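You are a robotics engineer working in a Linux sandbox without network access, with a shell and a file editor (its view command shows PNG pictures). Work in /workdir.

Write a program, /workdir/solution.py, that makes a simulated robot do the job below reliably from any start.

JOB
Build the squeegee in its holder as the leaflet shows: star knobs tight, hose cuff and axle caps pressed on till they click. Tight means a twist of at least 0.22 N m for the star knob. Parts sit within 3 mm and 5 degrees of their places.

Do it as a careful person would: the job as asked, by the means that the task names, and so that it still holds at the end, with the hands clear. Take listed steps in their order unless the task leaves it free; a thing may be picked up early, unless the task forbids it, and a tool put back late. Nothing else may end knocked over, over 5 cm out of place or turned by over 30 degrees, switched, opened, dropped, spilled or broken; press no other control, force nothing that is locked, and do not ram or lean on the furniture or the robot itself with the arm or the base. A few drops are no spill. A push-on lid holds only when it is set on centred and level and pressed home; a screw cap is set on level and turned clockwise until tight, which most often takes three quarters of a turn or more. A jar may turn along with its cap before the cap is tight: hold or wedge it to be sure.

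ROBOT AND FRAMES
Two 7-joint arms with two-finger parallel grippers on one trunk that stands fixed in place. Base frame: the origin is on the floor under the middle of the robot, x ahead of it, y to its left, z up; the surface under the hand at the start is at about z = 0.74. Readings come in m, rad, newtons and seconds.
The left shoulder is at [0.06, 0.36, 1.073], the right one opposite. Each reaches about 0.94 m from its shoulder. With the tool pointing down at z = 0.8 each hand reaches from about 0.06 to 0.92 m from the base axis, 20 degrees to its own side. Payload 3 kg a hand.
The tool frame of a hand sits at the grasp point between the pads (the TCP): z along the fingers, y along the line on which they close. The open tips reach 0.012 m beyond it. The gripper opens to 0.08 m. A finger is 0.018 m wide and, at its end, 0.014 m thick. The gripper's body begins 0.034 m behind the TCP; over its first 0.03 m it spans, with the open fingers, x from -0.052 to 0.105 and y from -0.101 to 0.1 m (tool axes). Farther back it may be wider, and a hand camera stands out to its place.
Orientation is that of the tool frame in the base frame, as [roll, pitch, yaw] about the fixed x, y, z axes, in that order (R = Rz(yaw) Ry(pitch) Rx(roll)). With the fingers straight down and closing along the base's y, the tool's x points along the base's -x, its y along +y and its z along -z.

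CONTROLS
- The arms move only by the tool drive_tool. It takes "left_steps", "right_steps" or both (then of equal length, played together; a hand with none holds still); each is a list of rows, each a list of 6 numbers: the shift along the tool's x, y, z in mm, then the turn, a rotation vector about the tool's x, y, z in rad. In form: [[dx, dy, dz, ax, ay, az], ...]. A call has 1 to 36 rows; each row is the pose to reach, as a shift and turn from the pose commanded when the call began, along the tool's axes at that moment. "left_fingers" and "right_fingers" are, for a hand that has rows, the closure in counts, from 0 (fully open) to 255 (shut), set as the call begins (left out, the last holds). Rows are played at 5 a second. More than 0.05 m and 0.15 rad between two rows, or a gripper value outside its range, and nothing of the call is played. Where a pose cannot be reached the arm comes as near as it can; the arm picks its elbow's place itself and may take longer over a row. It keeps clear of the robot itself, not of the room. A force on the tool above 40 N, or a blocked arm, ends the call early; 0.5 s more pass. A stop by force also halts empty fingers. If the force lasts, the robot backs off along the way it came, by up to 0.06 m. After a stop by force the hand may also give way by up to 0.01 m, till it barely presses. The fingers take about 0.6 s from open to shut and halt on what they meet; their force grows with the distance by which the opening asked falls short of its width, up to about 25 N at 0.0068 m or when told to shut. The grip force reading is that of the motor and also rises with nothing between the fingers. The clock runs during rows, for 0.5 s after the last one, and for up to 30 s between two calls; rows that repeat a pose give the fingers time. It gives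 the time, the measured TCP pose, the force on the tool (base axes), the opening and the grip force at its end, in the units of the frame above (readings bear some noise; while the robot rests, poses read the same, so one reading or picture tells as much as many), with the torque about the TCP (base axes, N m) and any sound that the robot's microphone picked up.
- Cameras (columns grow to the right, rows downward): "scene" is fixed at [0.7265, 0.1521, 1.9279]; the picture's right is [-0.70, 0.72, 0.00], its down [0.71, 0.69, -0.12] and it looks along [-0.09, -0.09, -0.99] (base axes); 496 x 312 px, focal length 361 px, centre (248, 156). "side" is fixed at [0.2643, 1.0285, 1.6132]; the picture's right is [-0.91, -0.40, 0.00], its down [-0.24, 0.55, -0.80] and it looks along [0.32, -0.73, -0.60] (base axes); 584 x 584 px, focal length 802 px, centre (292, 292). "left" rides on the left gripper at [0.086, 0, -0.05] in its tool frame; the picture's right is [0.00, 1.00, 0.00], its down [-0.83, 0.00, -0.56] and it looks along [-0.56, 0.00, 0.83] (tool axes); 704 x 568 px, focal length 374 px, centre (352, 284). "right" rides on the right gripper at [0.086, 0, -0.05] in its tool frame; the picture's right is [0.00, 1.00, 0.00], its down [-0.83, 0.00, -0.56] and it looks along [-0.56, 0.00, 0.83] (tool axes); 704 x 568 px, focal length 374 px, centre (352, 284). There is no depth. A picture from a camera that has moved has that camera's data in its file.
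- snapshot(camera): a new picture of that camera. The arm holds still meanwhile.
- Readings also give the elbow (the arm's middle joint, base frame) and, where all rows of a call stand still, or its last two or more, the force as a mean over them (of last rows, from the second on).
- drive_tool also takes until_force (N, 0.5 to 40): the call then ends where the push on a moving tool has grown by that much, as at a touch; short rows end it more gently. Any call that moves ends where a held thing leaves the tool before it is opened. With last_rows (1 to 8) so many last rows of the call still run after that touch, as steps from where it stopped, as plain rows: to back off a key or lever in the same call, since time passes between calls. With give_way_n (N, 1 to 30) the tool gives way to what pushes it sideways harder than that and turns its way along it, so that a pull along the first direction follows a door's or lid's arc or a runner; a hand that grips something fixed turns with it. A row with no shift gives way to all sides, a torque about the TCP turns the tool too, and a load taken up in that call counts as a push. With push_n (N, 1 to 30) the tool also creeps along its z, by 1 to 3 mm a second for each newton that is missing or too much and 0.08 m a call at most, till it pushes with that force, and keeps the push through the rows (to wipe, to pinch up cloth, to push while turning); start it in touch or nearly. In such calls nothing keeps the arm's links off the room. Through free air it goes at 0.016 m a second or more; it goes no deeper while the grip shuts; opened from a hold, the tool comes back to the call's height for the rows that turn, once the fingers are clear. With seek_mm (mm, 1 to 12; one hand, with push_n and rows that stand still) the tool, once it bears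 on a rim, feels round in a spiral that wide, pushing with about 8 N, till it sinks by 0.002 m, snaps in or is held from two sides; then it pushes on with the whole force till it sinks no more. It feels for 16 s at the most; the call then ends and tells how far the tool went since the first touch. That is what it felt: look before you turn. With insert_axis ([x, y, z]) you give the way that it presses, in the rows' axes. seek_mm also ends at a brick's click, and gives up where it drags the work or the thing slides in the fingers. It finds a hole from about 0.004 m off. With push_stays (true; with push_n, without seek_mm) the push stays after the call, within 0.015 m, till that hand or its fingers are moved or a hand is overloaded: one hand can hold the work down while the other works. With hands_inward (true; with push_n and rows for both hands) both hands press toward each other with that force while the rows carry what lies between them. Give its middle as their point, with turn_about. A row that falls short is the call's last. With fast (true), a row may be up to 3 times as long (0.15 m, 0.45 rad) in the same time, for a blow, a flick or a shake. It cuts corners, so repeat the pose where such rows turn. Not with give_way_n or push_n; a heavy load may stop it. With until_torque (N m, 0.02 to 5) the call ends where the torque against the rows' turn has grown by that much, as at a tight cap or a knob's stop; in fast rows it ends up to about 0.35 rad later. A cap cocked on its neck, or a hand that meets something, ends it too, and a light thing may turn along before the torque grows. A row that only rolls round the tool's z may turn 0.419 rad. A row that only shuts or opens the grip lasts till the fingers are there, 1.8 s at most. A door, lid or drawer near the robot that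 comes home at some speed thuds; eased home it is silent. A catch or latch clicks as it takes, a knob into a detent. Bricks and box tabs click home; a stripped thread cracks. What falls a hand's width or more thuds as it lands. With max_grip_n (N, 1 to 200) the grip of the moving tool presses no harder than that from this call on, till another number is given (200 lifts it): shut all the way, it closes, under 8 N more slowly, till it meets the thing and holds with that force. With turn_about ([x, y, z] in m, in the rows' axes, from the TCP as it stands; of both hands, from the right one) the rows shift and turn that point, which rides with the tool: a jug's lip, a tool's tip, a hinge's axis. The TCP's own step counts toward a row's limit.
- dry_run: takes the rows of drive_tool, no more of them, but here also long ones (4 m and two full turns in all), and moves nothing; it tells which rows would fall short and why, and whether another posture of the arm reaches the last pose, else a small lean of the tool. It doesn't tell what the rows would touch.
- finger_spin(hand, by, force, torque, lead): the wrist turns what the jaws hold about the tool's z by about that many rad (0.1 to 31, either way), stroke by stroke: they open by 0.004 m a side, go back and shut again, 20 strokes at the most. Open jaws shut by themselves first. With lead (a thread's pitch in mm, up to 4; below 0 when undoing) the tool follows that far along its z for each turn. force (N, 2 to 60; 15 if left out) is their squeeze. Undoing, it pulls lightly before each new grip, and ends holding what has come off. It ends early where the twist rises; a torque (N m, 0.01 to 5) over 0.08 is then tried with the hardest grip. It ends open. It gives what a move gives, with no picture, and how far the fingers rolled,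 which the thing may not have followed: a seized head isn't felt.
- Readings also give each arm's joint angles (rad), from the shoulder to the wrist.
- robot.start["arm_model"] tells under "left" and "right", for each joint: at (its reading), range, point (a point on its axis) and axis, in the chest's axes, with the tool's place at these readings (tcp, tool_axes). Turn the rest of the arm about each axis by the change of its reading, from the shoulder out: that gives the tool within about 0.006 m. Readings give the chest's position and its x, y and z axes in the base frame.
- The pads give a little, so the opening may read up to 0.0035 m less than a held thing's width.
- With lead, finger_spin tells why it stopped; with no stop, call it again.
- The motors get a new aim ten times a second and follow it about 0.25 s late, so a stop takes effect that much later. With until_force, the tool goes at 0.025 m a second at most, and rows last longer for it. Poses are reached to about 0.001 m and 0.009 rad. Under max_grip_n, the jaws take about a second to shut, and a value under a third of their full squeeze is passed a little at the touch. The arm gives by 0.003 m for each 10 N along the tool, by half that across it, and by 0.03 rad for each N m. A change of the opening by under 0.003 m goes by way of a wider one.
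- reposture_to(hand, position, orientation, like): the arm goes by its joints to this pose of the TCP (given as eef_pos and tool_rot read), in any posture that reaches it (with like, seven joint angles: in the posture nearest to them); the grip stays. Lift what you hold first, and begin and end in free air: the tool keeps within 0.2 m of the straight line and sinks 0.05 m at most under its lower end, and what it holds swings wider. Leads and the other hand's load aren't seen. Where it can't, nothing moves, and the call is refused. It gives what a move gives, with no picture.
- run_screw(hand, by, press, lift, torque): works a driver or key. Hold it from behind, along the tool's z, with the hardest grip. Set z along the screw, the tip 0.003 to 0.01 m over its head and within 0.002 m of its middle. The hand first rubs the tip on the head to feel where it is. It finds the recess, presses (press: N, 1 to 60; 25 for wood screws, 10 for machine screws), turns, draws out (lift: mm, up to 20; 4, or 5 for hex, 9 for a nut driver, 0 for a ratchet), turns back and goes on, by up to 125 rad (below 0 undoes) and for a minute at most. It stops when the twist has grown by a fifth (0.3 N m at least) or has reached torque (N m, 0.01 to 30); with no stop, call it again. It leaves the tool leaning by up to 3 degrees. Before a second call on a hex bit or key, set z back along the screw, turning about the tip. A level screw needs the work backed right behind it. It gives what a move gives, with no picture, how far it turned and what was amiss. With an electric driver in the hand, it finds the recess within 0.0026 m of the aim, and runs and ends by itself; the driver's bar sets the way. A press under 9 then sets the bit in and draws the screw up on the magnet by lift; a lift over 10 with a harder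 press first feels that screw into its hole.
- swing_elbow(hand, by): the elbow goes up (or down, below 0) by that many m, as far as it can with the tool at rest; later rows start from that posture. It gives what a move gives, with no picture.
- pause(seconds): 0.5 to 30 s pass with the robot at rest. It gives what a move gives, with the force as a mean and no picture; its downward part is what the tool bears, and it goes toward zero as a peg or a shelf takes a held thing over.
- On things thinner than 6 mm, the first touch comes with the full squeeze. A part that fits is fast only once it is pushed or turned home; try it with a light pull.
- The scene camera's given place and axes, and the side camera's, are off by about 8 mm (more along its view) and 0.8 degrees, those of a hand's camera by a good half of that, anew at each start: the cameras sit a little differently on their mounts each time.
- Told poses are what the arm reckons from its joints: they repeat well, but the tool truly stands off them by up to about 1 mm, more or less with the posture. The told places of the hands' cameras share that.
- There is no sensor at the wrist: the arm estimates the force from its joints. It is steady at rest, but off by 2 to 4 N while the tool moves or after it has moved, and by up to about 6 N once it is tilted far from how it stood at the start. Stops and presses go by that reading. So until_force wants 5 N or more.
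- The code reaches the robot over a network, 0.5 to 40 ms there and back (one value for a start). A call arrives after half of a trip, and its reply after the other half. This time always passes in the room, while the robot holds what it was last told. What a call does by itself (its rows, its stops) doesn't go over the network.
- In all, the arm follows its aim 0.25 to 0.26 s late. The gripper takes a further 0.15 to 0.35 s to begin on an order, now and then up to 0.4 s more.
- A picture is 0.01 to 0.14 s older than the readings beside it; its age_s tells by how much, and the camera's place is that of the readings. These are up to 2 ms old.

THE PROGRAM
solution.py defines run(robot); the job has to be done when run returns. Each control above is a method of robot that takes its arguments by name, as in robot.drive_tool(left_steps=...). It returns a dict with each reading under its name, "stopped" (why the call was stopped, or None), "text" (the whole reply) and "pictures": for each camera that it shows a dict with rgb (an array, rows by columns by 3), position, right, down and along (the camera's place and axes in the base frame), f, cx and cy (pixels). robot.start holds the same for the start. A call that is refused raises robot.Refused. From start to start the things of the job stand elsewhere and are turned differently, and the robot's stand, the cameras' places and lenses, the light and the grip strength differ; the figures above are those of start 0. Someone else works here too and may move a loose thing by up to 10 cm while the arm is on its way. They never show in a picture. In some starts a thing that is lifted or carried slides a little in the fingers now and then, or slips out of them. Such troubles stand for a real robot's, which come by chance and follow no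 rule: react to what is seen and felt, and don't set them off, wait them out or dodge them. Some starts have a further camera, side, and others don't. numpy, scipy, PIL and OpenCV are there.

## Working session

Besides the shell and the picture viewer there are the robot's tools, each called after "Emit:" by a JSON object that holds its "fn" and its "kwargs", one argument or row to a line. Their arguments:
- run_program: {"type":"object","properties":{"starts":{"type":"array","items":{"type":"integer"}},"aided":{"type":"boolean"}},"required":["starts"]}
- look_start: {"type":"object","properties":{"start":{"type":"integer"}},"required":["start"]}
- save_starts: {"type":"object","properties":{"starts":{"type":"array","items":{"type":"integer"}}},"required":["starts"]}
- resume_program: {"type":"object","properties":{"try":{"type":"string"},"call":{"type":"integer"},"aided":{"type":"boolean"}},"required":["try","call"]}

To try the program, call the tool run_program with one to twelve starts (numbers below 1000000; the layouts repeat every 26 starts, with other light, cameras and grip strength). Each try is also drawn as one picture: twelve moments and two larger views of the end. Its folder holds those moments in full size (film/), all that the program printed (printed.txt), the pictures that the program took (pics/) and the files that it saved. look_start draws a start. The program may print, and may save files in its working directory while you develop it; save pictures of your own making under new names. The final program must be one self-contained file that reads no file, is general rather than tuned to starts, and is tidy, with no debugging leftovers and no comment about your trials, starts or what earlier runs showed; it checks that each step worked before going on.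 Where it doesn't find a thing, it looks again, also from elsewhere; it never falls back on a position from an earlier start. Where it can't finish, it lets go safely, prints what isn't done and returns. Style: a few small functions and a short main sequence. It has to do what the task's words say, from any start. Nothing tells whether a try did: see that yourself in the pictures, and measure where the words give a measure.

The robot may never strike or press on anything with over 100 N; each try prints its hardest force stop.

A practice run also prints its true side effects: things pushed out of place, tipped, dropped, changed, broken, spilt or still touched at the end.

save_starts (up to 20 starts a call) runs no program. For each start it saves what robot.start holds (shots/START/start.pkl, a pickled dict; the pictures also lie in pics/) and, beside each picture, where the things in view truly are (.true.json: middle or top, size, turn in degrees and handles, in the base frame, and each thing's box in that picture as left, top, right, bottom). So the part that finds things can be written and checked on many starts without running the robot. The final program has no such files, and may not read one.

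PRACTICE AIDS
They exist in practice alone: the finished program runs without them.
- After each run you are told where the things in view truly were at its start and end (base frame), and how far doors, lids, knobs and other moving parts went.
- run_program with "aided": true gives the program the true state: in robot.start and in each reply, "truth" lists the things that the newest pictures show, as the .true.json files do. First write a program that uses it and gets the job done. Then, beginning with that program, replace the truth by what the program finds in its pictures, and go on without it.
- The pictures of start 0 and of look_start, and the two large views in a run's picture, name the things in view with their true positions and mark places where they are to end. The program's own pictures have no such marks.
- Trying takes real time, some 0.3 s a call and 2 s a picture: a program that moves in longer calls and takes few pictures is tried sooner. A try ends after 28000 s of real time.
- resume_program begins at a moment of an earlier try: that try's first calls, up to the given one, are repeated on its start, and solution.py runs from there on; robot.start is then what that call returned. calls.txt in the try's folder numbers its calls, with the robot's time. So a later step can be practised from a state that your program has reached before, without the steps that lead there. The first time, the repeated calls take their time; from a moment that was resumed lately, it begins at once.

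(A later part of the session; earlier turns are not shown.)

```bash
cd /workdir; for s in 1 2 3 8 12; do echo "== $s"; grep -hE "HELD|ONBODY|NOT SEAT|LOOSE" runs/019_start$s/trace.txt | cut -d' ' -f2,3,5- | sed -e 's/rubber strip//; s/, /,/g' | cut -c1-110; done; grep -h "40 N\|above 40\|force on the tool was" runs/019_start*/trace.txt | cut -c1-330
```

```text
== 1
c29 v11 LOOSE 17 [('grid',830,-428,0.57),('cuff',780,-533,0.86),('washer',674,-483,0.79),('cap',742,-407,0.76)
c39 v14 HELD plain  0.66 [-0.2,-0.6,-0.2,-12.6,-4.6,1.7]
c45 v15 ONBODY is_seated plain  0.73 [-1.3,0.1,-0.6,4.7,19.6,0.3]
c54 v18 HELD notched  0.43 [0.0,-1.1,-4.0,-44.4,57.2,4.9]
c69 v21 HELD notched  0.75 [-0.2,-1.0,0.4,7.8,-2.8,-1.7]
c75 v22 ONBODY is_seated notched  0.78 [0.2,0.1,-1.3,5.0,6.2,-1.2]
c92 v26 HELD clamp cover 0.64 [0.0,-0.2,0.7,3.0,-2.1,0.5]
c98 v27 ONBODY is_seated clamp cover 0.73 [0.6,-1.9,1.7,-0.2,19.0,4.3]
c107 v29 HELD thick washer 0.03 [0.2,0.2,-0.2,-0.2,-1.5,-0.8]
c123 v32 HELD thick washer 0.1 [0.3,0.2,-0.6,-0.1,-6.1,0.0]
c139 v35 HELD thick washer 0.02 [0.3,0.1,-0.6,-0.1,-3.5,-0.2]
c155 v38 HELD thick washer 0.1 [0.7,0.3,-0.3,-0.1,-2.4,-0.4]
c171 v41 HELD thick washer 0.07 [0.7,0.1,-0.3,-0.2,0.2,0.1]
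c186 v44 HELD thick washer 0.02 [0.4,0.0,-0.1,-0.3,-3.3,-0.6]
== 2
c29 v11 LOOSE 15 [('washer',809,-175,0.9),('knob',766,-230,0.73),('cap',782,-374,0.74),('wheel',638,-324,0.68)
c38 v14 HELD plain  0.64 [-0.3,-0.7,0.6,14.3,-3.3,-8.5]
c43 v15 ONBODY is_seated plain  0.65 [-0.3,0.5,-1.6,-5.7,5.5,0.2]
c52 v18 HELD notched  0.7 [-0.3,-0.4,-0.6,2.7,-1.3,-9.7]
c58 v19 ONBODY is_seated notched  0.75 [-0.4,-1.3,-1.3,-15.2,-6.6,-3.8]
c95 v27 HELD clamp cover 0.82 [0.0,0.5,0.7,-1.7,2.9,-2.4]
c101 v28 ONBODY is_seated clamp cover 0.76 [-0.5,0.7,1.6,8.3,-0.7,-3.5]
c109 v30 HELD thick washer 0.07 [0.7,-0.2,-1.3,0.3,-6.0,1.0]
c125 v33 HELD thick washer 0.03 [0.9,-0.1,-1.3,0.1,-10.3,0.6]
c141 v36 HELD thick washer 0.06 [1.2,-0.3,-1.3,-0.0,-10.7,-0.2]
c157 v39 HELD thick washer 0.02 [2.8,-0.3,-2.3,0.5,-19.4,0.6]
c173 v42 HELD thick washer 0.04 [2.1,0.4,-1.4,0.1,-15.7,0.8]
c189 v45 HELD thick washer 0.05 [0.9,-0.1,-1.4,0.3,-9.5,0.1]
== 3
c29 v11 LOOSE 17 [('bush',917,-152,0.9),('washer',563,23,0.47),('cuff',814,-310,0.89),('grid',675,-272,0.78),(
c38 v14 HELD plain  0.56 [-0.1,-0.3,1.0,2.8,-10.6,-1.7]
c44 v15 ONBODY is_seated plain  0.57 [-0.3,-1.4,-2.3,-15.2,6.4,-2.2]
c53 v18 HELD notched  0.56 [-0.3,0.2,1.2,2.6,-11.2,-2.8]
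c59 v19 ONBODY is_seated notched  0.68 [-0.6,-1.4,-2.6,-15.5,10.0,-1.7]
c76 v23 HELD clamp cover 0.62 [-0.0,0.0,0.5,24.1,3.7,-1.4]
c82 v24 ONBODY is_seated clamp cover 0.85 [0.2,2.3,1.6,1.0,-0.3,-3.1]
c90 v26 HELD thick washer 0.52 [0.7,0.4,-0.5,-0.1,-4.5,-0.1]
c95 v27 ONBODY is_seated thick washer 0.97 [0.2,0.4,1.9,-0.7,1.5,-7.5]
c103 v29 HELD thick washer 0.63 [0.6,0.3,-0.5,-0.2,-9.2,-0.4]
c109 v30 ONBODY is_seated thick washer 0.96 [0.6,0.3,2.0,-0.2,3.2,-16.5]
c116 v32 HELD thick washer 0.51 [0.4,0.4,-0.8,-0.3,-5.6,-0.1]
c122 v33 ONBODY is_seated thick washer 0.95 [1.0,-0.6,1.7,-0.2,3.4,-4.7]
c131 v35 HELD thick washer 0.53 [1.1,-0.7,-1.2,0.4,-0.6,1.0]
c137 v36 ONBODY is_seated thick washer 0.97 [0.2,0.1,2.0,-2.5,0.7,-21.7]
c145 v38 HELD debris grid 0.7 [-1.7,-1.0,0.7,0.5,-5.2,1.9]
c153 v39 ONBODY is_seated debris grid 0.5 [0.9,1.7,5.6,-9.5,0.8,47.1]
c153 v39 NOT SEATED debris grid
== 8
c29 v11 LOOSE 17 [('knob',835,-462,0.74),('cuff',649,-491,0.93),('washer',828,-524,0.91),('grid',735,-273,0.77
c39 v14 HELD plain  0.71 [-0.2,-0.2,-0.5,-0.3,59.6,10.6]
c54 v17 HELD plain  0.68 [-0.7,0.5,-0.5,2.2,31.0,5.3]
c60 v18 ONBODY is_seated plain  0.67 [-1.8,0.8,-0.8,9.4,3.1,1.1]
c69 v21 HELD notched  0.79 [-0.1,-0.6,-0.6,10.0,-1.4,-1.1]
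c75 v22 ONBODY is_seated notched  0.67 [0.1,0.6,-1.1,5.3,0.2,2.7]
c92 v26 HELD clamp cover 0.67 [0.0,-0.1,1.5,-9.3,-3.0,2.1]
c98 v27 ONBODY is_seated clamp cover 0.75 [-0.0,-1.5,1.5,2.6,9.5,1.2]
c107 v29 HELD thick washer 0.01 [0.8,-0.0,-0.8,-0.1,-7.6,-0.6]
c123 v32 HELD thick washer 0.0 [0.0,0.0,-0.0,-0.0,0.0,0.0]
c139 v35 HELD thick washer 0.0 [1.3,-0.0,-1.3,0.1,-8.9,0.5]
c155 v38 HELD thick washer 0.0 [1.3,-0.1,-1.2,0.1,-10.9,-0.2]
c171 v41 HELD thick washer 0.0 [0.8,-0.1,-1.2,0.2,-8.8,0.8]
c186 v44 HELD thick washer 0.0 [1.5,-0.1,-1.0,0.2,-9.8,0.2]
== 12
c29 v11 LOOSE 14 [('washer',706,-518,0.79),('cuff',658,-249,0.75),('washer',657,-407,0.74),('cap',837,-164,0.7
c38 v14 HELD plain  0.74 [0.4,-0.3,-0.1,-17.7,-0.4,-0.1]
c44 v15 ONBODY is_seated plain  0.69 [0.3,-1.3,-1.3,-6.4,-8.1,-5.2]
c53 v18 HELD notched  0.71 [-0.1,-0.3,-0.2,-8.4,0.5,2.1]
c59 v19 ONBODY is_seated notched  0.74 [-0.0,-2.0,-1.4,-7.1,-6.6,-0.6]
c126 v37 HELD clamp cover 0.23 [0.0,-0.1,1.0,-1.0,-1.5,2.5]
c132 v38 ONBODY is_seated clamp cover 0.44 [0.6,1.3,1.4,2.2,-4.6,0.9]
c183 v46 HELD thick washer 0.28 [1.1,0.2,-1.1,-0.2,-1.7,0.0]
c189 v47 ONBODY is_seated thick washer 0.72 [0.4,-0.3,2.0,1.6,-1.6,-3.8]
c268 v71 HELD thick washer 0.01 [0.7,0.1,-1.3,-0.0,-2.1,0.3]
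[291 c142 v39 530] r let_go>grip 1 w>0.0310 {'max_grip_n': 200} p [0.6098, -0.02, 0.7535] miss [0.1, 0.2, 1.2, -3.6, -1.0, 1.0] F [0.6, 0.7, -0.5] T [-0.22, 0.12, -0.17] w 0.031 0.3 stops so far: 1, the hardest at 40 N | stopped in row 1 (right hand): the force on the tool passed its limit at 40 N (the readings are from after th
[293 c143 v39 532] r let_go>go 4   p [0.6099, -0.0202, 0.8032] miss [0.1, -0.2, -0.3, -0.0, -0.0, 0.0] F [-0.3, 0.4, 0.6] T [-0.2, -0.04, -0.26] w 0.0359 0.1 stops so far: 1, the hardest at 40 N
[297 c144 v39 537] r travel>go 17   p [0.5103, -0.4612, 1.0188] miss [0.3, -1.2, -1.2, 3.9, 3.5, 2.9] F [0.2, 0.3, 0.5] T [0.03, -0.14, -0.18] w 0.0359 0.1 stops so far: 1, the hardest at 40 N
[301 c145 v39 543] l travel>go 18 w>0.0400  p [0.6099, -0.0194, 0.7993] miss [-0.1, -0.1, 0.3, 5.1, -2.3, -1.2] F [0.1, 1.4, 0.8] T [-0.19, -0.18, 0.08] w 0.0401 0.1 stops so far: 1, the hardest at 40 N
[302 c147 v40 547] l let_go>grip 1 w>0.0481 {'max_grip_n': 200} p [0.6099, -0.0193, 0.7993] miss [-0.1, -0.0, 0.3, 5.1, -2.3, -1.2] F [-0.1, 1.6, 0.6] T [-0.24, -0.19, 0.05] w 0.0481 0.0 stops so far: 1, the hardest at 40 N
[304 c148 v40 548] l let_go>go 4   p [0.6097, -0.0195, 0.8489] miss [-0.3, -0.2, -0.1, 3.5, -1.2, 0.4] F [0.4, 0.7, 0.2] T [-0.04, -0.04, 0.06] w 0.0481 0.1 stops so far: 1, the hardest at 40 N
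[308 c149 v40 553] l travel>go 17   p [0.5097, 0.4598, 1.0205] miss [-0.3, -0.2, 0.5, 0.2, -1.1, -3.7] F [0.1, 0.9, -0.3] T [-0.01, -0.09, 0.09] w 0.0481 0.0 stops so far: 1, the hardest at 40 N
[312 c150 v40 559] r travel>go 15 w>0.0800  p [0.5491, -0.0195, 0.9399] miss [1.2, 0.1, -0.5, 1.5, -2.0, -3.4] F [0.0, 1.0, -0.6] T [-0.06, 0.14, -0.43] w 0.0798 0.0 stops so far: 1, the hardest at 40 N
[316 c152 v41 566] r travel>go 14   p [0.5102, -0.4601, 1.021] miss [0.2, -0.1, 1.0, -3.5, 1.0, 2.9] F [0.2, 1.0, -0.4] T [-0.43, 0.2, -0.2] w 0.0798 0.0 stops so far: 1, the hardest at 40 N
[320 c153 v41 572] l travel>go 18 w>0.0400  p [0.61, -0.0191, 0.7989] miss [-0.5, -0.0, -0.2, -3.6, -2.4, 0.7] F [0.5, 1.2, 1.5] T [-0.09, -0.06, 0.09] w 0.0401 0.1 stops so far: 1, the hardest at 40 N
[322 c155 v42 577] l trim>go 3 w>0.0400  p [0.6097, -0.0186, 0.7658] miss [-0.4, 0.0, 0.3, -1.9, -3.5, 0.9] F [0.3, 1.4, 0.6] T [-0.12, -0.1, 0.11] w 0.0401 0.0 stops so far: 1, the hardest at 40 N
[322 c156 v42 578] l pick_round>trim 2   p [0.6103, -0.0186, 0.7657] miss [-0.2, 0.0, 0.4, -2.6, 1.8, 1.1] F [-0.6, 1.7, 0.5] T [-0.14, -0.2, 0.13] w 0.0401 0.2 stops so far: 1, the hardest at 40 N
[324 c157 v42 580] l pick_round>feel 4  {'until_force': 6} p [0.6099, -0.0186, 0.7542] miss [-0.2, 0.0, 0.2, -2.4, -0.8, 0.5] F [0.1, 1.2, 1.4] T [-0.09, 0.0, 0.1] w 0.0401 0.0 stops so far: 1, the hardest at 40 N
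[325 c158 v42 582] l take>grip 1 w>0.0000 {'max_grip_n': 200} p [0.6099, -0.0185, 0.7542] miss [-0.2, 0.1, 0.2, -2.4, -0.8, 0.5] F [0.1, 1.2, 0.7] T [-0.1, 0.01, 0.12] w 0.0226 36.7 stops so far: 1, the hardest at 40 N
[328 c159 v42 587] l travel>go 20   p [0.8006, 0.131, 0.9299] miss [-69.3, -55.0, 65.0, -1.8, 10.8, -103.3] F [0.1, 0.1, 0.5] T [0.04, -0.13, 0.1] w 0.0 28.9 heard: thud | stops so far: 1, the hardest at 40 N | stopped in row 15 (left hand): the held thing left the tool; the commanded pose is now the measured one
[330 c160 v42 589] l let_go>grip 1 w>0.0080 {'max_grip_n': 200} p [0.7995, 0.131, 0.93] miss [-1.1, 0.0, 0.1, -2.5, -1.3, -0.4] F [0.1, 0.8, 0.7] T [-0.02, -0.1, 0.06] w 0.008 0.0 stops so far: 1, the hardest at 40 N
[331 c161 v42 591] l let_go>go 4   p [0.7996, 0.1308, 0.9804] miss [-1.0, -0.2, 0.5, -2.5, -1.3, -0.4] F [-1.2, 0.0, -0.3] T [0.02, -0.12, 0.04] w 0.008 0.0 stops so far: 1, the hardest at 40 N
[334 c162 v42 595] l travel>go 14   p [0.5111, 0.4616, 1.0201] miss [1.1, 1.6, 0.1, 1.3, 0.8, -3.3] F [-0.8, 2.0, 0.0] T [-0.14, -0.15, 0.1] w 0.008 0.0 stops so far: 1, the hardest at 40 N
[338 c163 v42 600] r travel>go 14 w>0.0800  p [0.5482, -0.0191, 0.9403] miss [-0.2, 0.3, -0.1, 1.5, -1.0, 2.6] F [-0.8, 1.4, -0.5] T [-0.07, 0.13, -0.33] w 0.0798 0.1 stops so far: 1, the hardest at 40 N
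[343 c165 v43 607] r travel>go 18 w>0.0400  p [0.7066, -0.5178, 0.7985] miss [0.6, 0.3, 0.2, -0.6, -0.9, 0.9] F [1.1, 1.0, 0.3] T [0.01, 0.33, -0.32] w 0.0397 0.0 stops so far: 1, the hardest at 40 N
[344 c167 v44 610] r trim>go 3 w>0.0400  p [0.706, -0.5172, 0.7649] miss [0.1, 0.5, 0.1, -0.6, -0.9, 0.5] F [1.4, 1.4, 0.8] T [-0.06, 0.18, -0.3] w 0.0397 0.1 stops so far: 1, the hardest at 40 N
[345 c168 v44 611] r pick_round>trim 2   p [0.7054, -0.5184, 0.7648] miss [-0.4, -0.1, 0.0, -1.3, -1.8, 1.0] F [1.0, 1.5, 0.5] T [-0.07, 0.11, -0.23] w 0.0397 0.1 stops so far: 1, the hardest at 40 N
[346 c169 v44 612] r pick_round>feel 4  {'until_force': 6} p [0.7061, -0.5173, 0.7535] miss [0.2, 0.4, 0.2, -0.6, -0.9, 0.5] F [1.3, 0.4, 0.9] T [-0.16, 0.26, -0.1] w 0.0397 0.0 stops so far: 1, the hardest at 40 N
[348 c170 v44 614] r take>grip 1 w>0.0000 {'max_grip_n': 200} p [0.7061, -0.5173, 0.7534] miss [0.2, 0.4, 0.1, -0.6, -0.9, 0.5] F [1.4, 0.5, 0.9] T [-0.2, 0.2, -0.14] w 0.023 37.3 stops so far: 1, the hardest at 40 N
[354 c171 v44 624] r travel>go 28   p [0.6101, -0.0199, 0.7635] miss [0.4, 0.3, 0.2, -2.0, -3.6, -1.0] F [-0.5, -0.6, 0.1] T [0.24, 0.1, -0.06] w 0.023 37.0 stops so far: 1, the hardest at 40 N
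[356 c172 v44 627] r hand_over>feel 7  {'until_force': 6} p [0.6099, -0.0194, 0.7533] miss [0.2, 0.8, 1.0, -2.5, -2.7, 1.0] F [-0.3, -0.1, 3.7] T [0.09, -0.08, -0.2] w 0.023 37.7 stops so far: 1, the hardest at 40 N
[357 c173 v44 629] r let_go>grip 1 w>0.0310 {'max_grip_n': 200} p [0.6096, -0.0203, 0.7533] miss [-0.1, -0.1, 1.0, -6.1, -2.6, -1.3] F [-1.0, -1.5, 4.1] T [-0.12, 0.09, -0.19] w 0.0312 0.3 stops so far: 1, the hardest at 40 N
[359 c174 v44 630] r let_go>go 4   p [0.6101, -0.0198, 0.8029] miss [0.4, 0.4, 0.6, -2.5, -2.7, -1.0] F [0.8, 0.4, 0.3] T [-0.03, 0.13, -0.31] w 0.031 0.0 stops so far: 1, the hardest at 40 N
[363 c175 v44 634] r travel>go 17   p [0.5097, -0.46, 1.0201] miss [-0.3, -0.0, 0.1, 3.5, -1.0, -2.7] F [0.8, 0.5, 0.5] T [0.03, 0.17, -0.26] w 0.031 0.0 stops so far: 1, the hardest at 40 N
[367 c176 v44 639] l travel>go 18 w>0.0400  p [0.6094, -0.0192, 0.7995] miss [-0.2, -0.2, 0.5, 2.3, -2.8, 0.4] F [-1.5, 0.5, 2.2] T [0.0, -0.13, 0.13] w 0.0401 0.1 stops so far: 1, the hardest at 40 N
[368 c178 v45 643] l trim>go 3 w>0.0400  p [0.6091, -0.019, 0.7663] miss [-0.3, -0.5, 0.8, 2.3, -2.8, -0.1] F [1.1, 0.7, 1.5] T [-0.09, 0.06, 0.03] w 0.0401 0.1 stops so far: 1, the hardest at 40 N
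[369 c179 v45 644] l pick_round>trim 2   p [0.6094, -0.0179, 0.7652] miss [-0.3, 0.1, 0.4, -3.6, -3.6, 0.2] F [0.2, 1.3, 2.5] T [-0.19, -0.02, -0.02] w 0.0401 0.1 stops so far: 1, the hardest at 40 N
[371 c180 v45 646] l pick_round>feel 4  {'until_force': 6} p [0.6093, -0.0193, 0.7542] miss [-0.1, -0.8, 0.2, 3.5, -1.2, -0.1] F [0.1, 0.3, 1.2] T [-0.04, -0.04, 0.04] w 0.0401 0.1 stops so far: 1, the hardest at 40 N
[372 c181 v45 648] l take>grip 1 w>0.0000 {'max_grip_n': 200} p [0.6093, -0.0193, 0.7544] miss [-0.1, -0.8, 0.4, 3.5, -1.2, -0.1] F [0.2, 0.7, 1.7] T [-0.07, -0.04, 0.02] w 0.0226 37.2 stops so far: 1, the hardest at 40 N
[376 c182 v45 659] l travel>go 20   p [0.8694, 0.1853, 0.8652] miss [-0.5, -0.7, 0.3, 1.3, -1.3, 0.9] F [-0.8, 1.9, 0.1] T [-0.14, -0.05, -0.01] w 0.0226 36.6 stops so far: 1, the hardest at 40 N
[378 c184 v46 663] l trim>go 3   p [0.8694, 0.1853, 0.8428] miss [-0.0, -1.0, 0.3, 1.3, -1.3, 0.9] F [-1.1, 0.7, 2.3] T [-0.06, -0.06, 0.16] w 0.0226 36.8 stops so far: 1, the hardest at 40 N
[378 c185 v46 664] l bring>trim 2   p [0.8697, 0.1862, 0.8429] miss [0.3, -0.1, 0.4, 1.3, -1.3, 0.9] F [-0.9, 0.3, 2.1] T [0.01, -0.04, 0.11] w 0.0226 37.1 stops so far: 1, the hardest at 40 N
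[381 c186 v46 674] l lower>feel 11  {'until_force': 6} p [0.8695, 0.1858, 0.8242] miss [0.1, -0.5, 1.2, -1.4, -3.8, 0.5] F [1.8, -1.9, 1.4] T [-0.21, -0.13, 0.26] w 0.0226 37.0 stops so far: 1, the hardest at 40 N
[383 c187 v46 680] l let_go>grip 1 w>0.0286 {'max_grip_n': 200} p [0.8695, 0.1858, 0.8242] miss [0.1, -0.5, 1.2, -0.8, -0.9, 0.5] F [-0.7, 2.5, 0.3] T [-0.21, -0.18, 0.25] w 0.0287 0.0 stops so far: 1, the hardest at 40 N
[384 c188 v46 682] l let_go>go 4   p [0.8694, 0.1862, 0.8729] miss [-0.0, -0.1, -0.1, -0.8, -0.9, 0.5] F [-0.2, 1.7, 0.8] T [-0.19, 0.0, 0.03] w 0.0287 0.1 stops so far: 1, the hardest at 40 N
[387 c190 v47 687] l travel>go 11 w>0.0800  p [0.657, 0.301, 0.9403] miss [-0.4, 1.0, -0.1, -3.3, 2.0, -3.4] F [-0.3, 1.3, 0.4] T [-0.15, -0.03, 0.02] w 0.08 0.1 stops so far: 1, the hardest at 40 N
[391 c192 v48 693] l travel>go 10   p [0.5097, 0.4595, 1.0203] miss [-0.3, -0.5, 0.3, -1.0, 0.6, 3.3] F [1.2, 1.0, 1.5] T [-0.1, 0.11, 0.07] w 0.08 0.1 stops so far: 1, the hardest at 40 N
[394 c193 v48 697] r travel>go 10 w>0.0800  p [0.658, -0.2992, 0.9405] miss [0.6, 0.8, 0.1, -0.4, -1.0, -0.2] F [0.2, 1.2, 0.4] T [-0.18, 0.1, -0.24] w 0.08 0.0 stops so far: 1, the hardest at 40 N
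[397 c195 v49 705] r travel>go 10   p [0.5092, -0.4607, 1.0205] miss [-0.8, -0.7, 0.5, 2.9, 1.8, 2.9] F [1.6, 0.5, 0.3] T [-0.27, 0.17, -0.08] w 0.08 0.0 stops so far: 1, the hardest at 40 N
[400 c196 v49 711] l travel>go 14 w>0.0800  p [0.6582, 0.05, 0.94] miss [0.8, 0.0, -0.4, 0.4, -3.0, 2.2] F [-0.6, 2.7, 1.6] T [-0.18, 0.09, -0.1] w 0.08 0.1 stops so far: 1, the hardest at 40 N
[405 c198 v50 719] l travel>go 14   p [0.5103, 0.4596, 1.0201] miss [0.3, -0.4, 0.1, 3.4, -2.6, 1.7] F [-0.7, 0.1, 0.6] T [0.13, -0.15, -0.02] w 0.08 0.1 stops so far: 1, the hardest at 40 N
[408 c199 v50 723] r travel>go 14 w>0.0800  p [0.6585, -0.051, 0.9393] miss [1.1, -1.0, -1.1, -1.5, -3.0, 1.4] F [-1.0, 0.4, 0.5] T [0.08, -0.09, -0.21] w 0.08 0.0 stops so far: 1, the hardest at 40 N
[413 c201 v51 730] r travel>go 14   p [0.5089, -0.4589, 1.0201] miss [-1.1, 1.1, 0.1, -0.8, 1.7, -3.7] F [1.3, 1.4, -1.1] T [-0.15, 0.11, -0.2] w 0.08 0.0 stops so far: 1, the hardest at 40 N
[417 c202 v51 735] l travel>go 17 w>0.0400  p [0.7006, 0.0516, 0.799] miss [0.4, 0.2, -0.0, 4.5, -3.3, 1.3] F [0.3, 0.9, 0.5] T [-0.21, 0.08, 0.03] w 0.0401 0.0 stops so far: 1, the hardest at 40 N
[418 c204 v52 737] l let_go>grip 1 w>0.0481 {'max_grip_n': 200} p [0.7007, 0.0517, 0.799] miss [0.5, 0.3, -0.0, 4.5, -3.3, 1.3] F [0.8, 0.6, 0.7] T [-0.18, 0.13, 0.01] w 0.0481 0.1 stops so far: 1, the hardest at 40 N
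[420 c205 v52 738] l let_go>go 4   p [0.7007, 0.0518, 0.8488] miss [0.5, 0.4, -0.2, 4.5, -3.3, 1.3] F [1.1, 1.3, 0.9] T [-0.08, 0.12, -0.07] w 0.0481 0.0 stops so far: 1, the hardest at 40 N
< truncated lines 127-172 >
... 0.0226 37.4 stops so far: 1, the hardest at 40 N
[554 c271 v71 932] l travel>go 16   p [0.7056, 0.0531, 0.7741] miss [0.6, -0.3, 0.1, -1.0, -0.7, 1.6] F [0.3, 1.1, 1.0] T [-0.08, -0.02, -0.04] w 0.0226 36.9 stops so far: 1, the hardest at 40 N
[557 c272 v71 936] l put_back>feel 13  {'until_force': 6} p [0.7059, 0.0531, 0.7541] miss [0.9, -0.3, 2.1, -1.8, -2.5, 1.6] F [1.8, 1.3, 4.1] T [-0.15, 0.11, 0.09] w 0.0226 36.7 stops so far: 1, the hardest at 40 N
[558 c273 v71 937] l let_go>grip 1 w>0.0306 {'max_grip_n': 200} p [0.7058, 0.054, 0.7539] miss [0.8, 0.6, 1.9, -2.2, -3.4, 3.6] F [2.6, 2.7, 4.3] T [-0.18, 0.19, 0.07] w 0.0304 0.1 stops so far: 1, the hardest at 40 N
[560 c274 v71 938] l let_go>go 4   p [0.7052, 0.0535, 0.8017] miss [0.2, 0.1, -0.3, 1.0, 0.7, 2.9] F [-0.2, 1.5, 1.0] T [-0.14, 0.02, 0.05] w 0.0306 0.0 stops so far: 1, the hardest at 40 N
[563 c275 v71 940] l travel>go 11 w>0.0800  p [0.6442, 0.0537, 0.9404] miss [0.8, 0.1, -0.0, -1.5, 1.0, -0.6] F [0.6, 1.7, 1.6] T [-0.22, 0.13, -0.07] w 0.0796 0.1 stops so far: 1, the hardest at 40 N
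[566 c277 v72 945] l travel>go 10 w>0.0800  p [0.6576, 0.3, 0.9409] miss [0.2, 0.0, 0.5, -1.5, 1.0, -0.6] F [-0.8, 1.4, 0.1] T [-0.2, 0.0, 0.07] w 0.0796 0.1 stops so far: 1, the hardest at 40 N
[569 c279 v73 949] l travel>go 10   p [0.5098, 0.46, 1.0206] miss [-0.2, 0.0, 0.6, -0.0, 1.2, -0.5] F [-0.3, 0.9, -0.4] T [-0.08, -0.07, -0.05] w 0.0796 0.1 stops so far: 1, the hardest at 40 N
[572 c280 v73 951] r travel>go 10 w>0.0800  p [0.6571, -0.3003, 0.9405] miss [-0.3, -0.3, 0.1, -3.3, -1.0, -1.4] F [0.7, 1.2, -0.4] T [-0.13, 0.36, -0.26] w 0.08 0.2 stops so far: 1, the hardest at 40 N
[575 c282 v74 956] r travel>go 10   p [0.5101, -0.4601, 1.02] miss [0.1, -0.1, 0.0, -2.9, -1.8, 5.3] F [0.7, 0.5, -0.1] T [-0.02, 0.13, -0.31] w 0.08 0.0 stops so far: 1, the hardest at 40 N
[578 c283 v74 959] l travel>go 14 w>0.0800  p [0.6581, 0.0501, 0.9404] miss [0.7, 0.1, -0.0, 5.2, 2.0, 2.2] F [0.8, 1.7, 0.7] T [-0.2, 0.18, -0.01] w 0.0796 0.1 stops so far: 1, the hardest at 40 N
[582 c285 v75 964] l travel>go 14   p [0.5099, 0.4598, 1.0209] miss [-0.1, -0.2, 0.9, 3.0, 1.8, 2.1] F [0.3, 1.4, 0.2] T [0.02, -0.04, -0.08] w 0.0796 0.1 stops so far: 1, the hardest at 40 N
[586 c286 v75 967] r travel>go 14 w>0.0800  p [0.6567, -0.0502, 0.9397] miss [-0.7, -0.2, -0.7, 1.5, 1.0, 0.6] F [0.8, 0.6, -0.3] T [0.11, 0.04, -0.29] w 0.08 0.0 stops so far: 1, the hardest at 40 N
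[591 c288 v76 973] r travel>go 14   p [0.5104, -0.46, 1.0215] miss [0.4, -0.0, 1.5, -1.9, -0.1, 0.3] F [-0.3, 2.0, -0.7] T [-0.29, -0.08, -0.4] w 0.08 0.0 stops so far: 1, the hardest at 40 N
[596 c289 v76 976] l travel>go 17 w>0.0400  p [0.7063, 0.0536, 0.7989] miss [0.0, 0.0, -0.1, 2.3, 1.1, 3.1] F [0.6, 1.3, 0.3] T [-0.14, -0.01, 0.06] w 0.0397 0.1 stops so far: 1, the hardest at 40 N
[597 c291 v77 979] l let_go>grip 1 w>0.0477 {'max_grip_n': 200} p [0.7063, 0.0538, 0.7989] miss [0.0, 0.2, -0.1, 2.3, 1.1, 3.1] F [0.0, 1.2, 0.9] T [-0.12, -0.08, 0.01] w 0.0477 0.0 stops so far: 1, the hardest at 40 N
[598 c292 v77 981] l let_go>go 4   p [0.7063, 0.0541, 0.8489] miss [0.0, 0.5, -0.1, 2.3, 1.1, 3.1] F [-0.2, 1.2, 0.9] T [-0.23, 0.06, -0.07] w 0.0477 0.1 stops so far: 1, the hardest at 40 N
[601 c293 v77 983] l travel>go 10 w>0.0800  p [0.6448, 0.0537, 0.9404] miss [0.6, 0.4, -0.0, -3.3, -1.0, 3.6] F [-0.9, 0.7, 0.7] T [-0.12, 0.0, 0.06] w 0.0796 0.0 stops so far: 1, the hardest at 40 N
[604 c295 v78 988] l travel>go 10 w>0.0800  p [0.6572, 0.3001, 0.9407] miss [-0.2, 0.1, 0.3, 1.5, 4.0, 2.6] F [0.9, 2.3, 1.9] T [-0.21, 0.25, 0.04] w 0.0796 0.1 stops so far: 1, the hardest at 40 N
[607 c297 v79 993] l travel>go 10   p [0.5096, 0.46, 1.0205] miss [-0.4, 0.0, 0.5, 1.0, -0.6, -1.5] F [-0.6, 1.6, 0.4] T [-0.1, -0.11, -0.03] w 0.0796 0.1 stops so far: 1, the hardest at 40 N
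[610 c298 v79 995] r travel>go 10 w>0.0800  p [0.6573, -0.3001, 0.9396] miss [-0.1, -0.1, -0.8, -3.3, -2.0, -1.4] F [0.1, 1.0, 1.0] T [0.01, 0.11, -0.16] w 0.08 0.0 stops so far: 1, the hardest at 40 N
[613 c300 v80 1001] r travel>go 10   p [0.5098, -0.46, 1.0199] miss [-0.2, -0.0, -0.1, -1.5, -1.4, 2.5] F [0.0, 0.1, 0.1] T [0.08, 0.15, -0.28] w 0.08 0.1 stops so far: 1, the hardest at 40 N
[617 c301 v80 1003] l travel>go 14 w>0.0800  p [0.6573, 0.0504, 0.9404] miss [-0.1, 0.4, -0.0, -3.3, -0.0, 3.6] F [-0.1, 1.0, 0.2] T [0.0, 0.08, 0.01] w 0.0796 0.1 stops so far: 1, the hardest at 40 N
[621 c303 v81 1008] l travel>go 14   p [0.5099, 0.46, 1.0202] miss [-0.1, 0.0, 0.2, 2.9, -1.8, -2.3] F [-0.8, 2.1, 1.7] T [-0.16, -0.03, -0.1] w 0.0796 0.0 stops so far: 1, the hardest at 40 N
[624 c304 v81 1010] r travel>go 14 w>0.0800  p [0.6571, -0.0496, 0.9399] miss [-0.3, 0.4, -0.5, -0.4, 2.0, 1.8] F [0.3, 1.4, 0.3] T [-0.14, 0.16, -0.26] w 0.08 0.0 stops so far: 1, the hardest at 40 N
[629 c306 v82 1016] r travel>go 14   p [0.5094, -0.4603, 1.0194] miss [-0.6, -0.3, -0.6, 2.6, -6.3, 1.7] F [1.4, 1.1, -0.9] T [-0.15, 0.21, -0.26] w 0.08 0.1 stops so far: 1, the hardest at 40 N
[634 c307 v82 1019] l travel>go 17 w>0.0400  p [0.706, 0.0539, 0.799] miss [0.0, 0.1, -0.0, -0.1, 3.4, 2.3] F [-0.1, 0.4, 1.2] T [0.0, 0.1, 0.05] w 0.0397 0.1 stops so far: 1, the hardest at 40 N
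[635 c309 v83 1022] l let_go>grip 1 w>0.0477 {'max_grip_n': 200} p [0.706, 0.0541, 0.7991] miss [0.0, 0.3, 0.1, -0.1, 3.4, 2.3] F [0.2, 0.3, 1.3] T [0.06, 0.15, 0.05] w 0.0477 0.1 stops so far: 1, the hardest at 40 N
[636 c310 v83 1023] l let_go>go 4   p [0.7056, 0.054, 0.8491] miss [-0.4, 0.2, 0.1, -1.0, 1.6, 2.3] F [0.0, 1.5, 0.6] T [-0.05, 0.02, -0.04] w 0.0477 0.0 stops so far: 1, the hardest at 40 N
[639 c311 v83 1025] l travel>go 10 w>0.0800  p [0.6444, 0.0537, 0.9407] miss [0.5, 0.1, 0.3, -1.5, 2.0, 1.4] F [0.3, 0.6, -0.9] T [-0.05, 0.11, 0.03] w 0.0796 0.1 stops so far: 1, the hardest at 40 N
[643 c313 v84 1029] l travel>go 14   p [0.5096, 0.4598, 1.0206] miss [-0.4, -0.2, 0.6, 1.2, -2.8, -0.7] F [-0.1, 0.3, 0.7] T [-0.06, -0.02, 0.01] w 0.0796 0.2 stops so far: 1, the hardest at 40 N
[308 c169 v42 668] l pick_round>feel 4  {'until_force': 6} p [0.7559, 0.4932, 0.7536] miss [0.8, -0.6, 0.3, 1.0, -2.9, -2.1] F [1.4, -1.3, 1.3] T [0.27, 0.17, 0.05] w 0.0605 0.0 stops so far: 1, the hardest at 40 N | stopped in row 4 (left hand): the force on the tool passed its limit at 40 N (the readings are from after the sto
[311 c170 v42 674] l take>grip 1 w>0.0000 {'max_grip_n': 5} p [0.7558, 0.4933, 0.7539] miss [-0.1, 0.1, 0.3, 1.2, 0.2, 0.1] F [1.1, -2.2, 1.9] T [0.39, 0.07, 0.04] w 0.032 4.9 stops so far: 1, the hardest at 40 N
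[312 c171 v42 676] l let_go>grip 1 w>0.0400 {'max_grip_n': 200} p [0.7556, 0.4932, 0.7537] miss [-0.3, 0.0, 0.1, 1.2, 0.2, 0.1] F [2.4, -2.0, 0.1] T [0.42, 0.18, 0.03] w 0.0402 1.1 stops so far: 1, the hardest at 40 N
[314 c172 v42 680] l let_go>go 4   p [0.7553, 0.4927, 0.8031] miss [-0.6, -0.5, -0.5, 1.2, 0.2, 0.1] F [3.5, -1.3, -4.5] T [0.27, 0.3, -0.08] w 0.0402 1.2 stops so far: 1, the hardest at 40 N
[316 c173 v42 688] l travel>go 10 w>0.0800  p [0.6929, 0.4935, 0.94] miss [-0.2, -0.4, -0.4, 1.5, -0.0, 0.6] F [3.4, -1.1, -2.7] T [0.23, 0.1, -0.03] w 0.08 0.0 heard: thud | stops so far: 1, the hardest at 40 N
[320 c175 v43 695] l travel>go 10 w>0.0610  p [0.761, 0.4945, 0.7982] miss [0.1, 0.1, -0.1, 1.9, -1.7, -2.3] F [2.4, -0.9, 0.6] T [0.31, 0.18, -0.03] w 0.0608 0.1 stops so far: 1, the hardest at 40 N
[322 c177 v44 699] l trim>go 3 w>0.0610  p [0.7598, 0.4944, 0.7644] miss [-0.8, 0.2, -0.4, 1.9, -1.7, -2.1] F [3.0, -1.3, -2.8] T [0.12, 0.26, 0.06] w 0.0608 0.0 stops so far: 1, the hardest at 40 N
[322 c178 v44 700] l pick_round>trim 2   p [0.761, 0.4942, 0.7648] miss [-0.4, 0.1, -0.5, 3.9, -3.3, -4.2] F [3.0, -1.2, -2.1] T [0.14, 0.27, -0.01] w 0.0608 0.0 stops so far: 1, the hardest at 40 N
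[324 c179 v44 701] l pick_round>feel 4  {'until_force': 6} p [0.7606, 0.494, 0.7533] miss [-0.0, -0.2, -0.0, 1.9, -1.7, -2.1] F [1.4, -2.4, -1.5] T [0.38, 0.1, 0.12] w 0.0608 0.0 stops so far: 1, the hardest at 40 N
[328 c180 v44 706] l take>grip 1 w>0.0000 {'max_grip_n': 5} p [0.7603, 0.4939, 0.7533] miss [-0.3, -0.3, -0.0, -0.2, -1.1, -0.3] F [1.1, -1.3, -2.0] T [0.25, 0.07, 0.04] w 0.0316 4.5 stops so far: 1, the hardest at 40 N
[330 c181 v44 709] l let_go>grip 1 w>0.0396 {'max_grip_n': 200} p [0.7603, 0.4938, 0.7537] miss [-0.3, -0.4, 0.4, 2.1, -2.6, -0.1] F [0.6, -0.8, 0.4] T [0.17, 0.0, 0.09] w 0.0316 5.0 stops so far: 1, the hardest at 40 N
[331 c182 v44 712] l let_go>go 4   p [0.7598, 0.4941, 0.8027] miss [-0.8, -0.1, -0.6, 0.8, -0.9, -0.2] F [2.5, -1.2, -1.0] T [0.23, 0.14, 0.01] w 0.0398 1.6 stops so far: 1, the hardest at 40 N
[334 c183 v44 716] l travel>go 10 w>0.0800  p [0.6991, 0.4945, 0.9409] miss [0.5, 0.0, 0.5, 0.4, 5.0, 0.2] F [3.9, -0.8, 0.4] T [0.17, 0.37, 0.02] w 0.08 0.0 stops so far: 1, the hardest at 40 N
[338 c185 v45 723] l travel>go 10 w>0.0610  p [0.7635, 0.4901, 0.7984] miss [-0.0, -0.2, 0.1, -0.2, 4.0, 4.0] F [2.6, -1.2, -1.2] T [0.27, 0.15, 0.06] w 0.0608 0.1 stops so far: 1, the hardest at 40 N
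[339 c187 v46 726] l trim>go 3 w>0.0610  p [0.7638, 0.4898, 0.7656] miss [0.2, -0.2, 0.8, -0.2, 4.0, 4.4] F [2.7, 0.2, 0.0] T [0.1, 0.16, 0.08] w 0.0608 0.0 stops so far: 1, the hardest at 40 N
[340 c188 v46 728] l pick_round>trim 2   p [0.7638, 0.4901, 0.7642] miss [0.4, -0.0, 0.1, -3.1, 0.5, -0.5] F [2.1, -0.7, 0.1] T [0.24, 0.07, 0.1] w 0.0608 0.1 stops so far: 1, the hardest at 40 N
[341 c189 v46 730] l pick_round>feel 4  {'until_force': 6} p [0.7635, 0.4901, 0.7538] miss [-0.1, 0.1, 0.5, -1.5, 4.8, 4.3] F [2.4, 1.6, 0.8] T [-0.04, 0.18, 0.2] w 0.0608 0.1 stops so far: 1, the hardest at 40 N
[344 c190 v46 734] l take>grip 1 w>0.0000 {'max_grip_n': 5} p [0.7636, 0.49, 0.7539] miss [0.0, 0.0, 0.6, -1.3, 3.8, 4.3] F [0.9, 0.3, 0.3] T [-0.05, 0.05, 0.0] w 0.0308 4.7 stops so far: 1, the hardest at 40 N
[347 c191 v46 739] l let_go>grip 1 w>0.0388 {'max_grip_n': 200} p [0.7643, 0.49, 0.7534] miss [0.7, 0.0, 0.1, -1.3, 3.8, 4.3] F [2.3, -0.1, 0.5] T [0.12, 0.16, 0.01] w 0.0398 2.5 stops so far: 1, the hardest at 40 N
[348 c192 v46 742] l let_go>go 4   p [0.7639, 0.4902, 0.8039] miss [0.3, 0.2, 0.6, 0.6, 0.1, 4.4] F [2.4, 0.1, -1.5] T [0.19, 0.25, 0.05] w 0.039 0.1 stops so far: 1, the hardest at 40 N
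[350 c193 v46 746] l travel>go 10 w>0.0800  p [0.7023, 0.4901, 0.9414] miss [1.1, -0.2, 1.0, -4.2, 2.0, -1.8] F [3.2, -0.1, -1.3] T [-0.01, 0.19, 0.06] w 0.08 0.0 stops so far: 1, the hardest at 40 N
[354 c195 v47 753] l travel>go 10 w>0.0610  p [0.7645, 0.4909, 0.7978] miss [-0.6, 0.6, -0.5, 0.8, 4.2, 4.5] F [3.7, 0.7, -0.7] T [-0.07, 0.35, 0.02] w 0.0608 0.1 stops so far: 1, the hardest at 40 N
[356 c197 v48 756] l trim>go 3 w>0.0610  p [0.7649, 0.4918, 0.7643] miss [-0.0, 1.5, -0.5, 0.8, 4.2, 4.4] F [0.8, -0.7, -0.9] T [0.15, 0.03, 0.1] w 0.0608 0.1 stops so far: 1, the hardest at 40 N
[357 c198 v48 757] l pick_round>trim 2   p [0.7646, 0.4902, 0.7649] miss [-0.3, -0.1, 0.1, -0.7, -5.2, -4.9] F [1.8, 1.5, -1.7] T [-0.02, 0.06, 0.11] w 0.0608 0.0 stops so far: 1, the hardest at 40 N
[358 c199 v48 758] l pick_round>feel 4  {'until_force': 6} p [0.7644, 0.4901, 0.7533] miss [-0.5, -0.2, -0.0, -0.7, -5.2, -4.9] F [1.6, -0.4, -1.9] T [0.15, 0.05, 0.33] w 0.0608 0.0 stops so far: 1, the hardest at 40 N
[361 c200 v48 762] l take>grip 1 w>0.0000 {'max_grip_n': 5} p [0.7643, 0.4898, 0.7538] miss [-0.6, -0.5, 0.5, -0.7, -5.2, -4.9] F [2.0, -1.4, -1.0] T [0.22, 0.11, 0.23] w 0.0328 3.8 stops so far: 1, the hardest at 40 N
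[362 c201 v48 764] l let_go>grip 1 w>0.0408 {'max_grip_n': 200} p [0.7648, 0.4899, 0.754] miss [-0.1, -0.4, 0.7, -0.7, -5.2, -4.9] F [2.0, -1.2, -2.6] T [0.23, 0.02, 0.15] w 0.0413 1.6 stops so far: 1, the hardest at 40 N
[364 c202 v48 767] l let_go>go 4   p [0.7645, 0.49, 0.8037] miss [-0.4, -0.3, 0.4, -2.3, -7.5, -5.1] F [2.8, 0.6, -2.1] T [0.1, 0.13, -0.01] w 0.041 0.0 stops so far: 1, the hardest at 40 N
[366 c203 v48 770] l travel>go 10 w>0.0800  p [0.7015, 0.4893, 0.9401] miss [-1.3, -1.0, -0.3, 5.1, -3.0, 0.2] F [3.0, 1.8, -3.2] T [-0.04, 0.15, 0.08] w 0.08 0.1 stops so far: 1, the hardest at 40 N
[370 c205 v49 777] l travel>go 10 w>0.0610  p [0.7667, 0.4897, 0.7989] miss [0.0, -0.1, 0.6, -0.4, -0.1, 0.4] F [2.4, -0.4, -1.8] T [0.22, 0.17, 0.05] w 0.0608 0.0 stops so far: 1, the hardest at 40 N
[371 c207 v50 780] l trim>go 3 w>0.0610  p [0.7669, 0.4889, 0.7652] miss [0.4, -0.5, 0.4, -0.4, -0.1, -1.1] F [3.0, 0.7, -1.7] T [-0.02, 0.22, 0.07] w 0.0608 0.1 stops so far: 1, the hardest at 40 N
[372 c208 v50 781] l pick_round>trim 2   p [0.7668, 0.4889, 0.7651] miss [0.6, -0.9, 0.6, -0.8, -0.1, -0.2] F [3.2, 0.6, -1.9] T [-0.01, 0.24, 0.07] w 0.0608 0.0 stops so far: 1, the hardest at 40 N
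[374 c209 v50 782] l pick_round>feel 4  {'until_force': 6} p [0.7674, 0.4886, 0.7534] miss [0.9, -0.8, 0.1, -1.6, -0.3, -1.2] F [2.8, -0.8, -0.4] T [0.19, 0.24, 0.14] w 0.0608 0.0 stops so far: 1, the hardest at 40 N
[377 c210 v50 788] l take>grip 1 w>0.0000 {'max_grip_n': 5} p [0.7672, 0.4887, 0.7539] miss [0.7, -0.7, 0.6, -1.6, -0.3, -1.2] F [1.4, -0.7, 0.8] T [0.14, 0.11, 0.06] w 0.0324 3.8 stops so far: 1, the hardest at 40 N
[378 c211 v50 790] l let_go>grip 1 w>0.0404 {'max_grip_n': 200} p [0.7672, 0.4887, 0.7539] miss [0.7, -0.7, 0.6, -1.6, -0.3, -1.2] F [2.0, -1.2, -1.1] T [0.25, 0.09, 0.08] w 0.041 1.2 stops so far: 1, the hardest at 40 N
[380 c212 v50 795] l let_go>go 4   p [0.7675, 0.4892, 0.8035] miss [1.0, -0.2, 0.2, -1.6, -0.3, 0.8] F [2.1, -0.6, -3.7] T [0.2, 0.12, -0.02] w 0.0406 0.0 stops so far: 1, the hardest at 40 N
[382 c213 v50 799] l travel>go 10 w>0.0800  p [0.705, 0.4902, 0.9412] miss [0.6, 0.4, 0.8, -1.5, 2.0, 1.4] F [1.8, -0.1, -1.5] T [0.22, 0.06, 0.04] w 0.08 0.1 stops so far: 1, the hardest at 40 N
[386 c215 v51 805] l travel>go 10   p [0.5093, 0.4607, 1.0189] miss [-0.5, 0.7, -1.1, -2.9, 1.8, -2.9] F [2.7, -2.6, -0.6] T [0.37, 0.14, 0.08] w 0.08 0.0 stops so far: 1, the hardest at 40 N
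[367 c191 v44 650] l let_go>grip 1 w>0.0311 {'max_grip_n': 200} p [0.7585, 0.1992, 0.7537] miss [0.6, 0.0, 2.4, -0.3, -3.0, -0.5] F [-0.6, 1.5, 1.5] T [-0.04, -0.41, -0.17] w 0.0309 0.0 stops so far: 1, the hardest at 40 N | stopped in row 1 (left hand): the force on the tool passed its limit at 40 N (the readings are from after
[368 c192 v44 652] l let_go>go 4   p [0.7584, 0.1991, 0.8034] miss [-0.1, -0.1, -0.3, -0.0, 0.0, 0.0] F [0.2, 1.7, 0.2] T [-0.1, -0.08, -0.13] w 0.0371 0.0 stops so far: 1, the hardest at 40 N
[370 c193 v44 654] l travel>go 9 w>0.0800  p [0.6959, 0.1988, 0.9403] miss [-0.2, -0.4, -0.1, 1.5, -5.0, -1.4] F [-0.3, 1.8, 1.0] T [-0.12, -0.05, -0.39] w 0.0797 0.0 stops so far: 1, the hardest at 40 N
[374 c195 v45 659] l travel>go 12   p [0.5097, 0.4598, 1.0194] miss [-0.4, -0.2, -0.6, 3.4, -2.6, -0.3] F [0.4, 1.1, 0.3] T [0.19, -0.03, -0.14] w 0.0797 0.1 stops so far: 1, the hardest at 40 N
```

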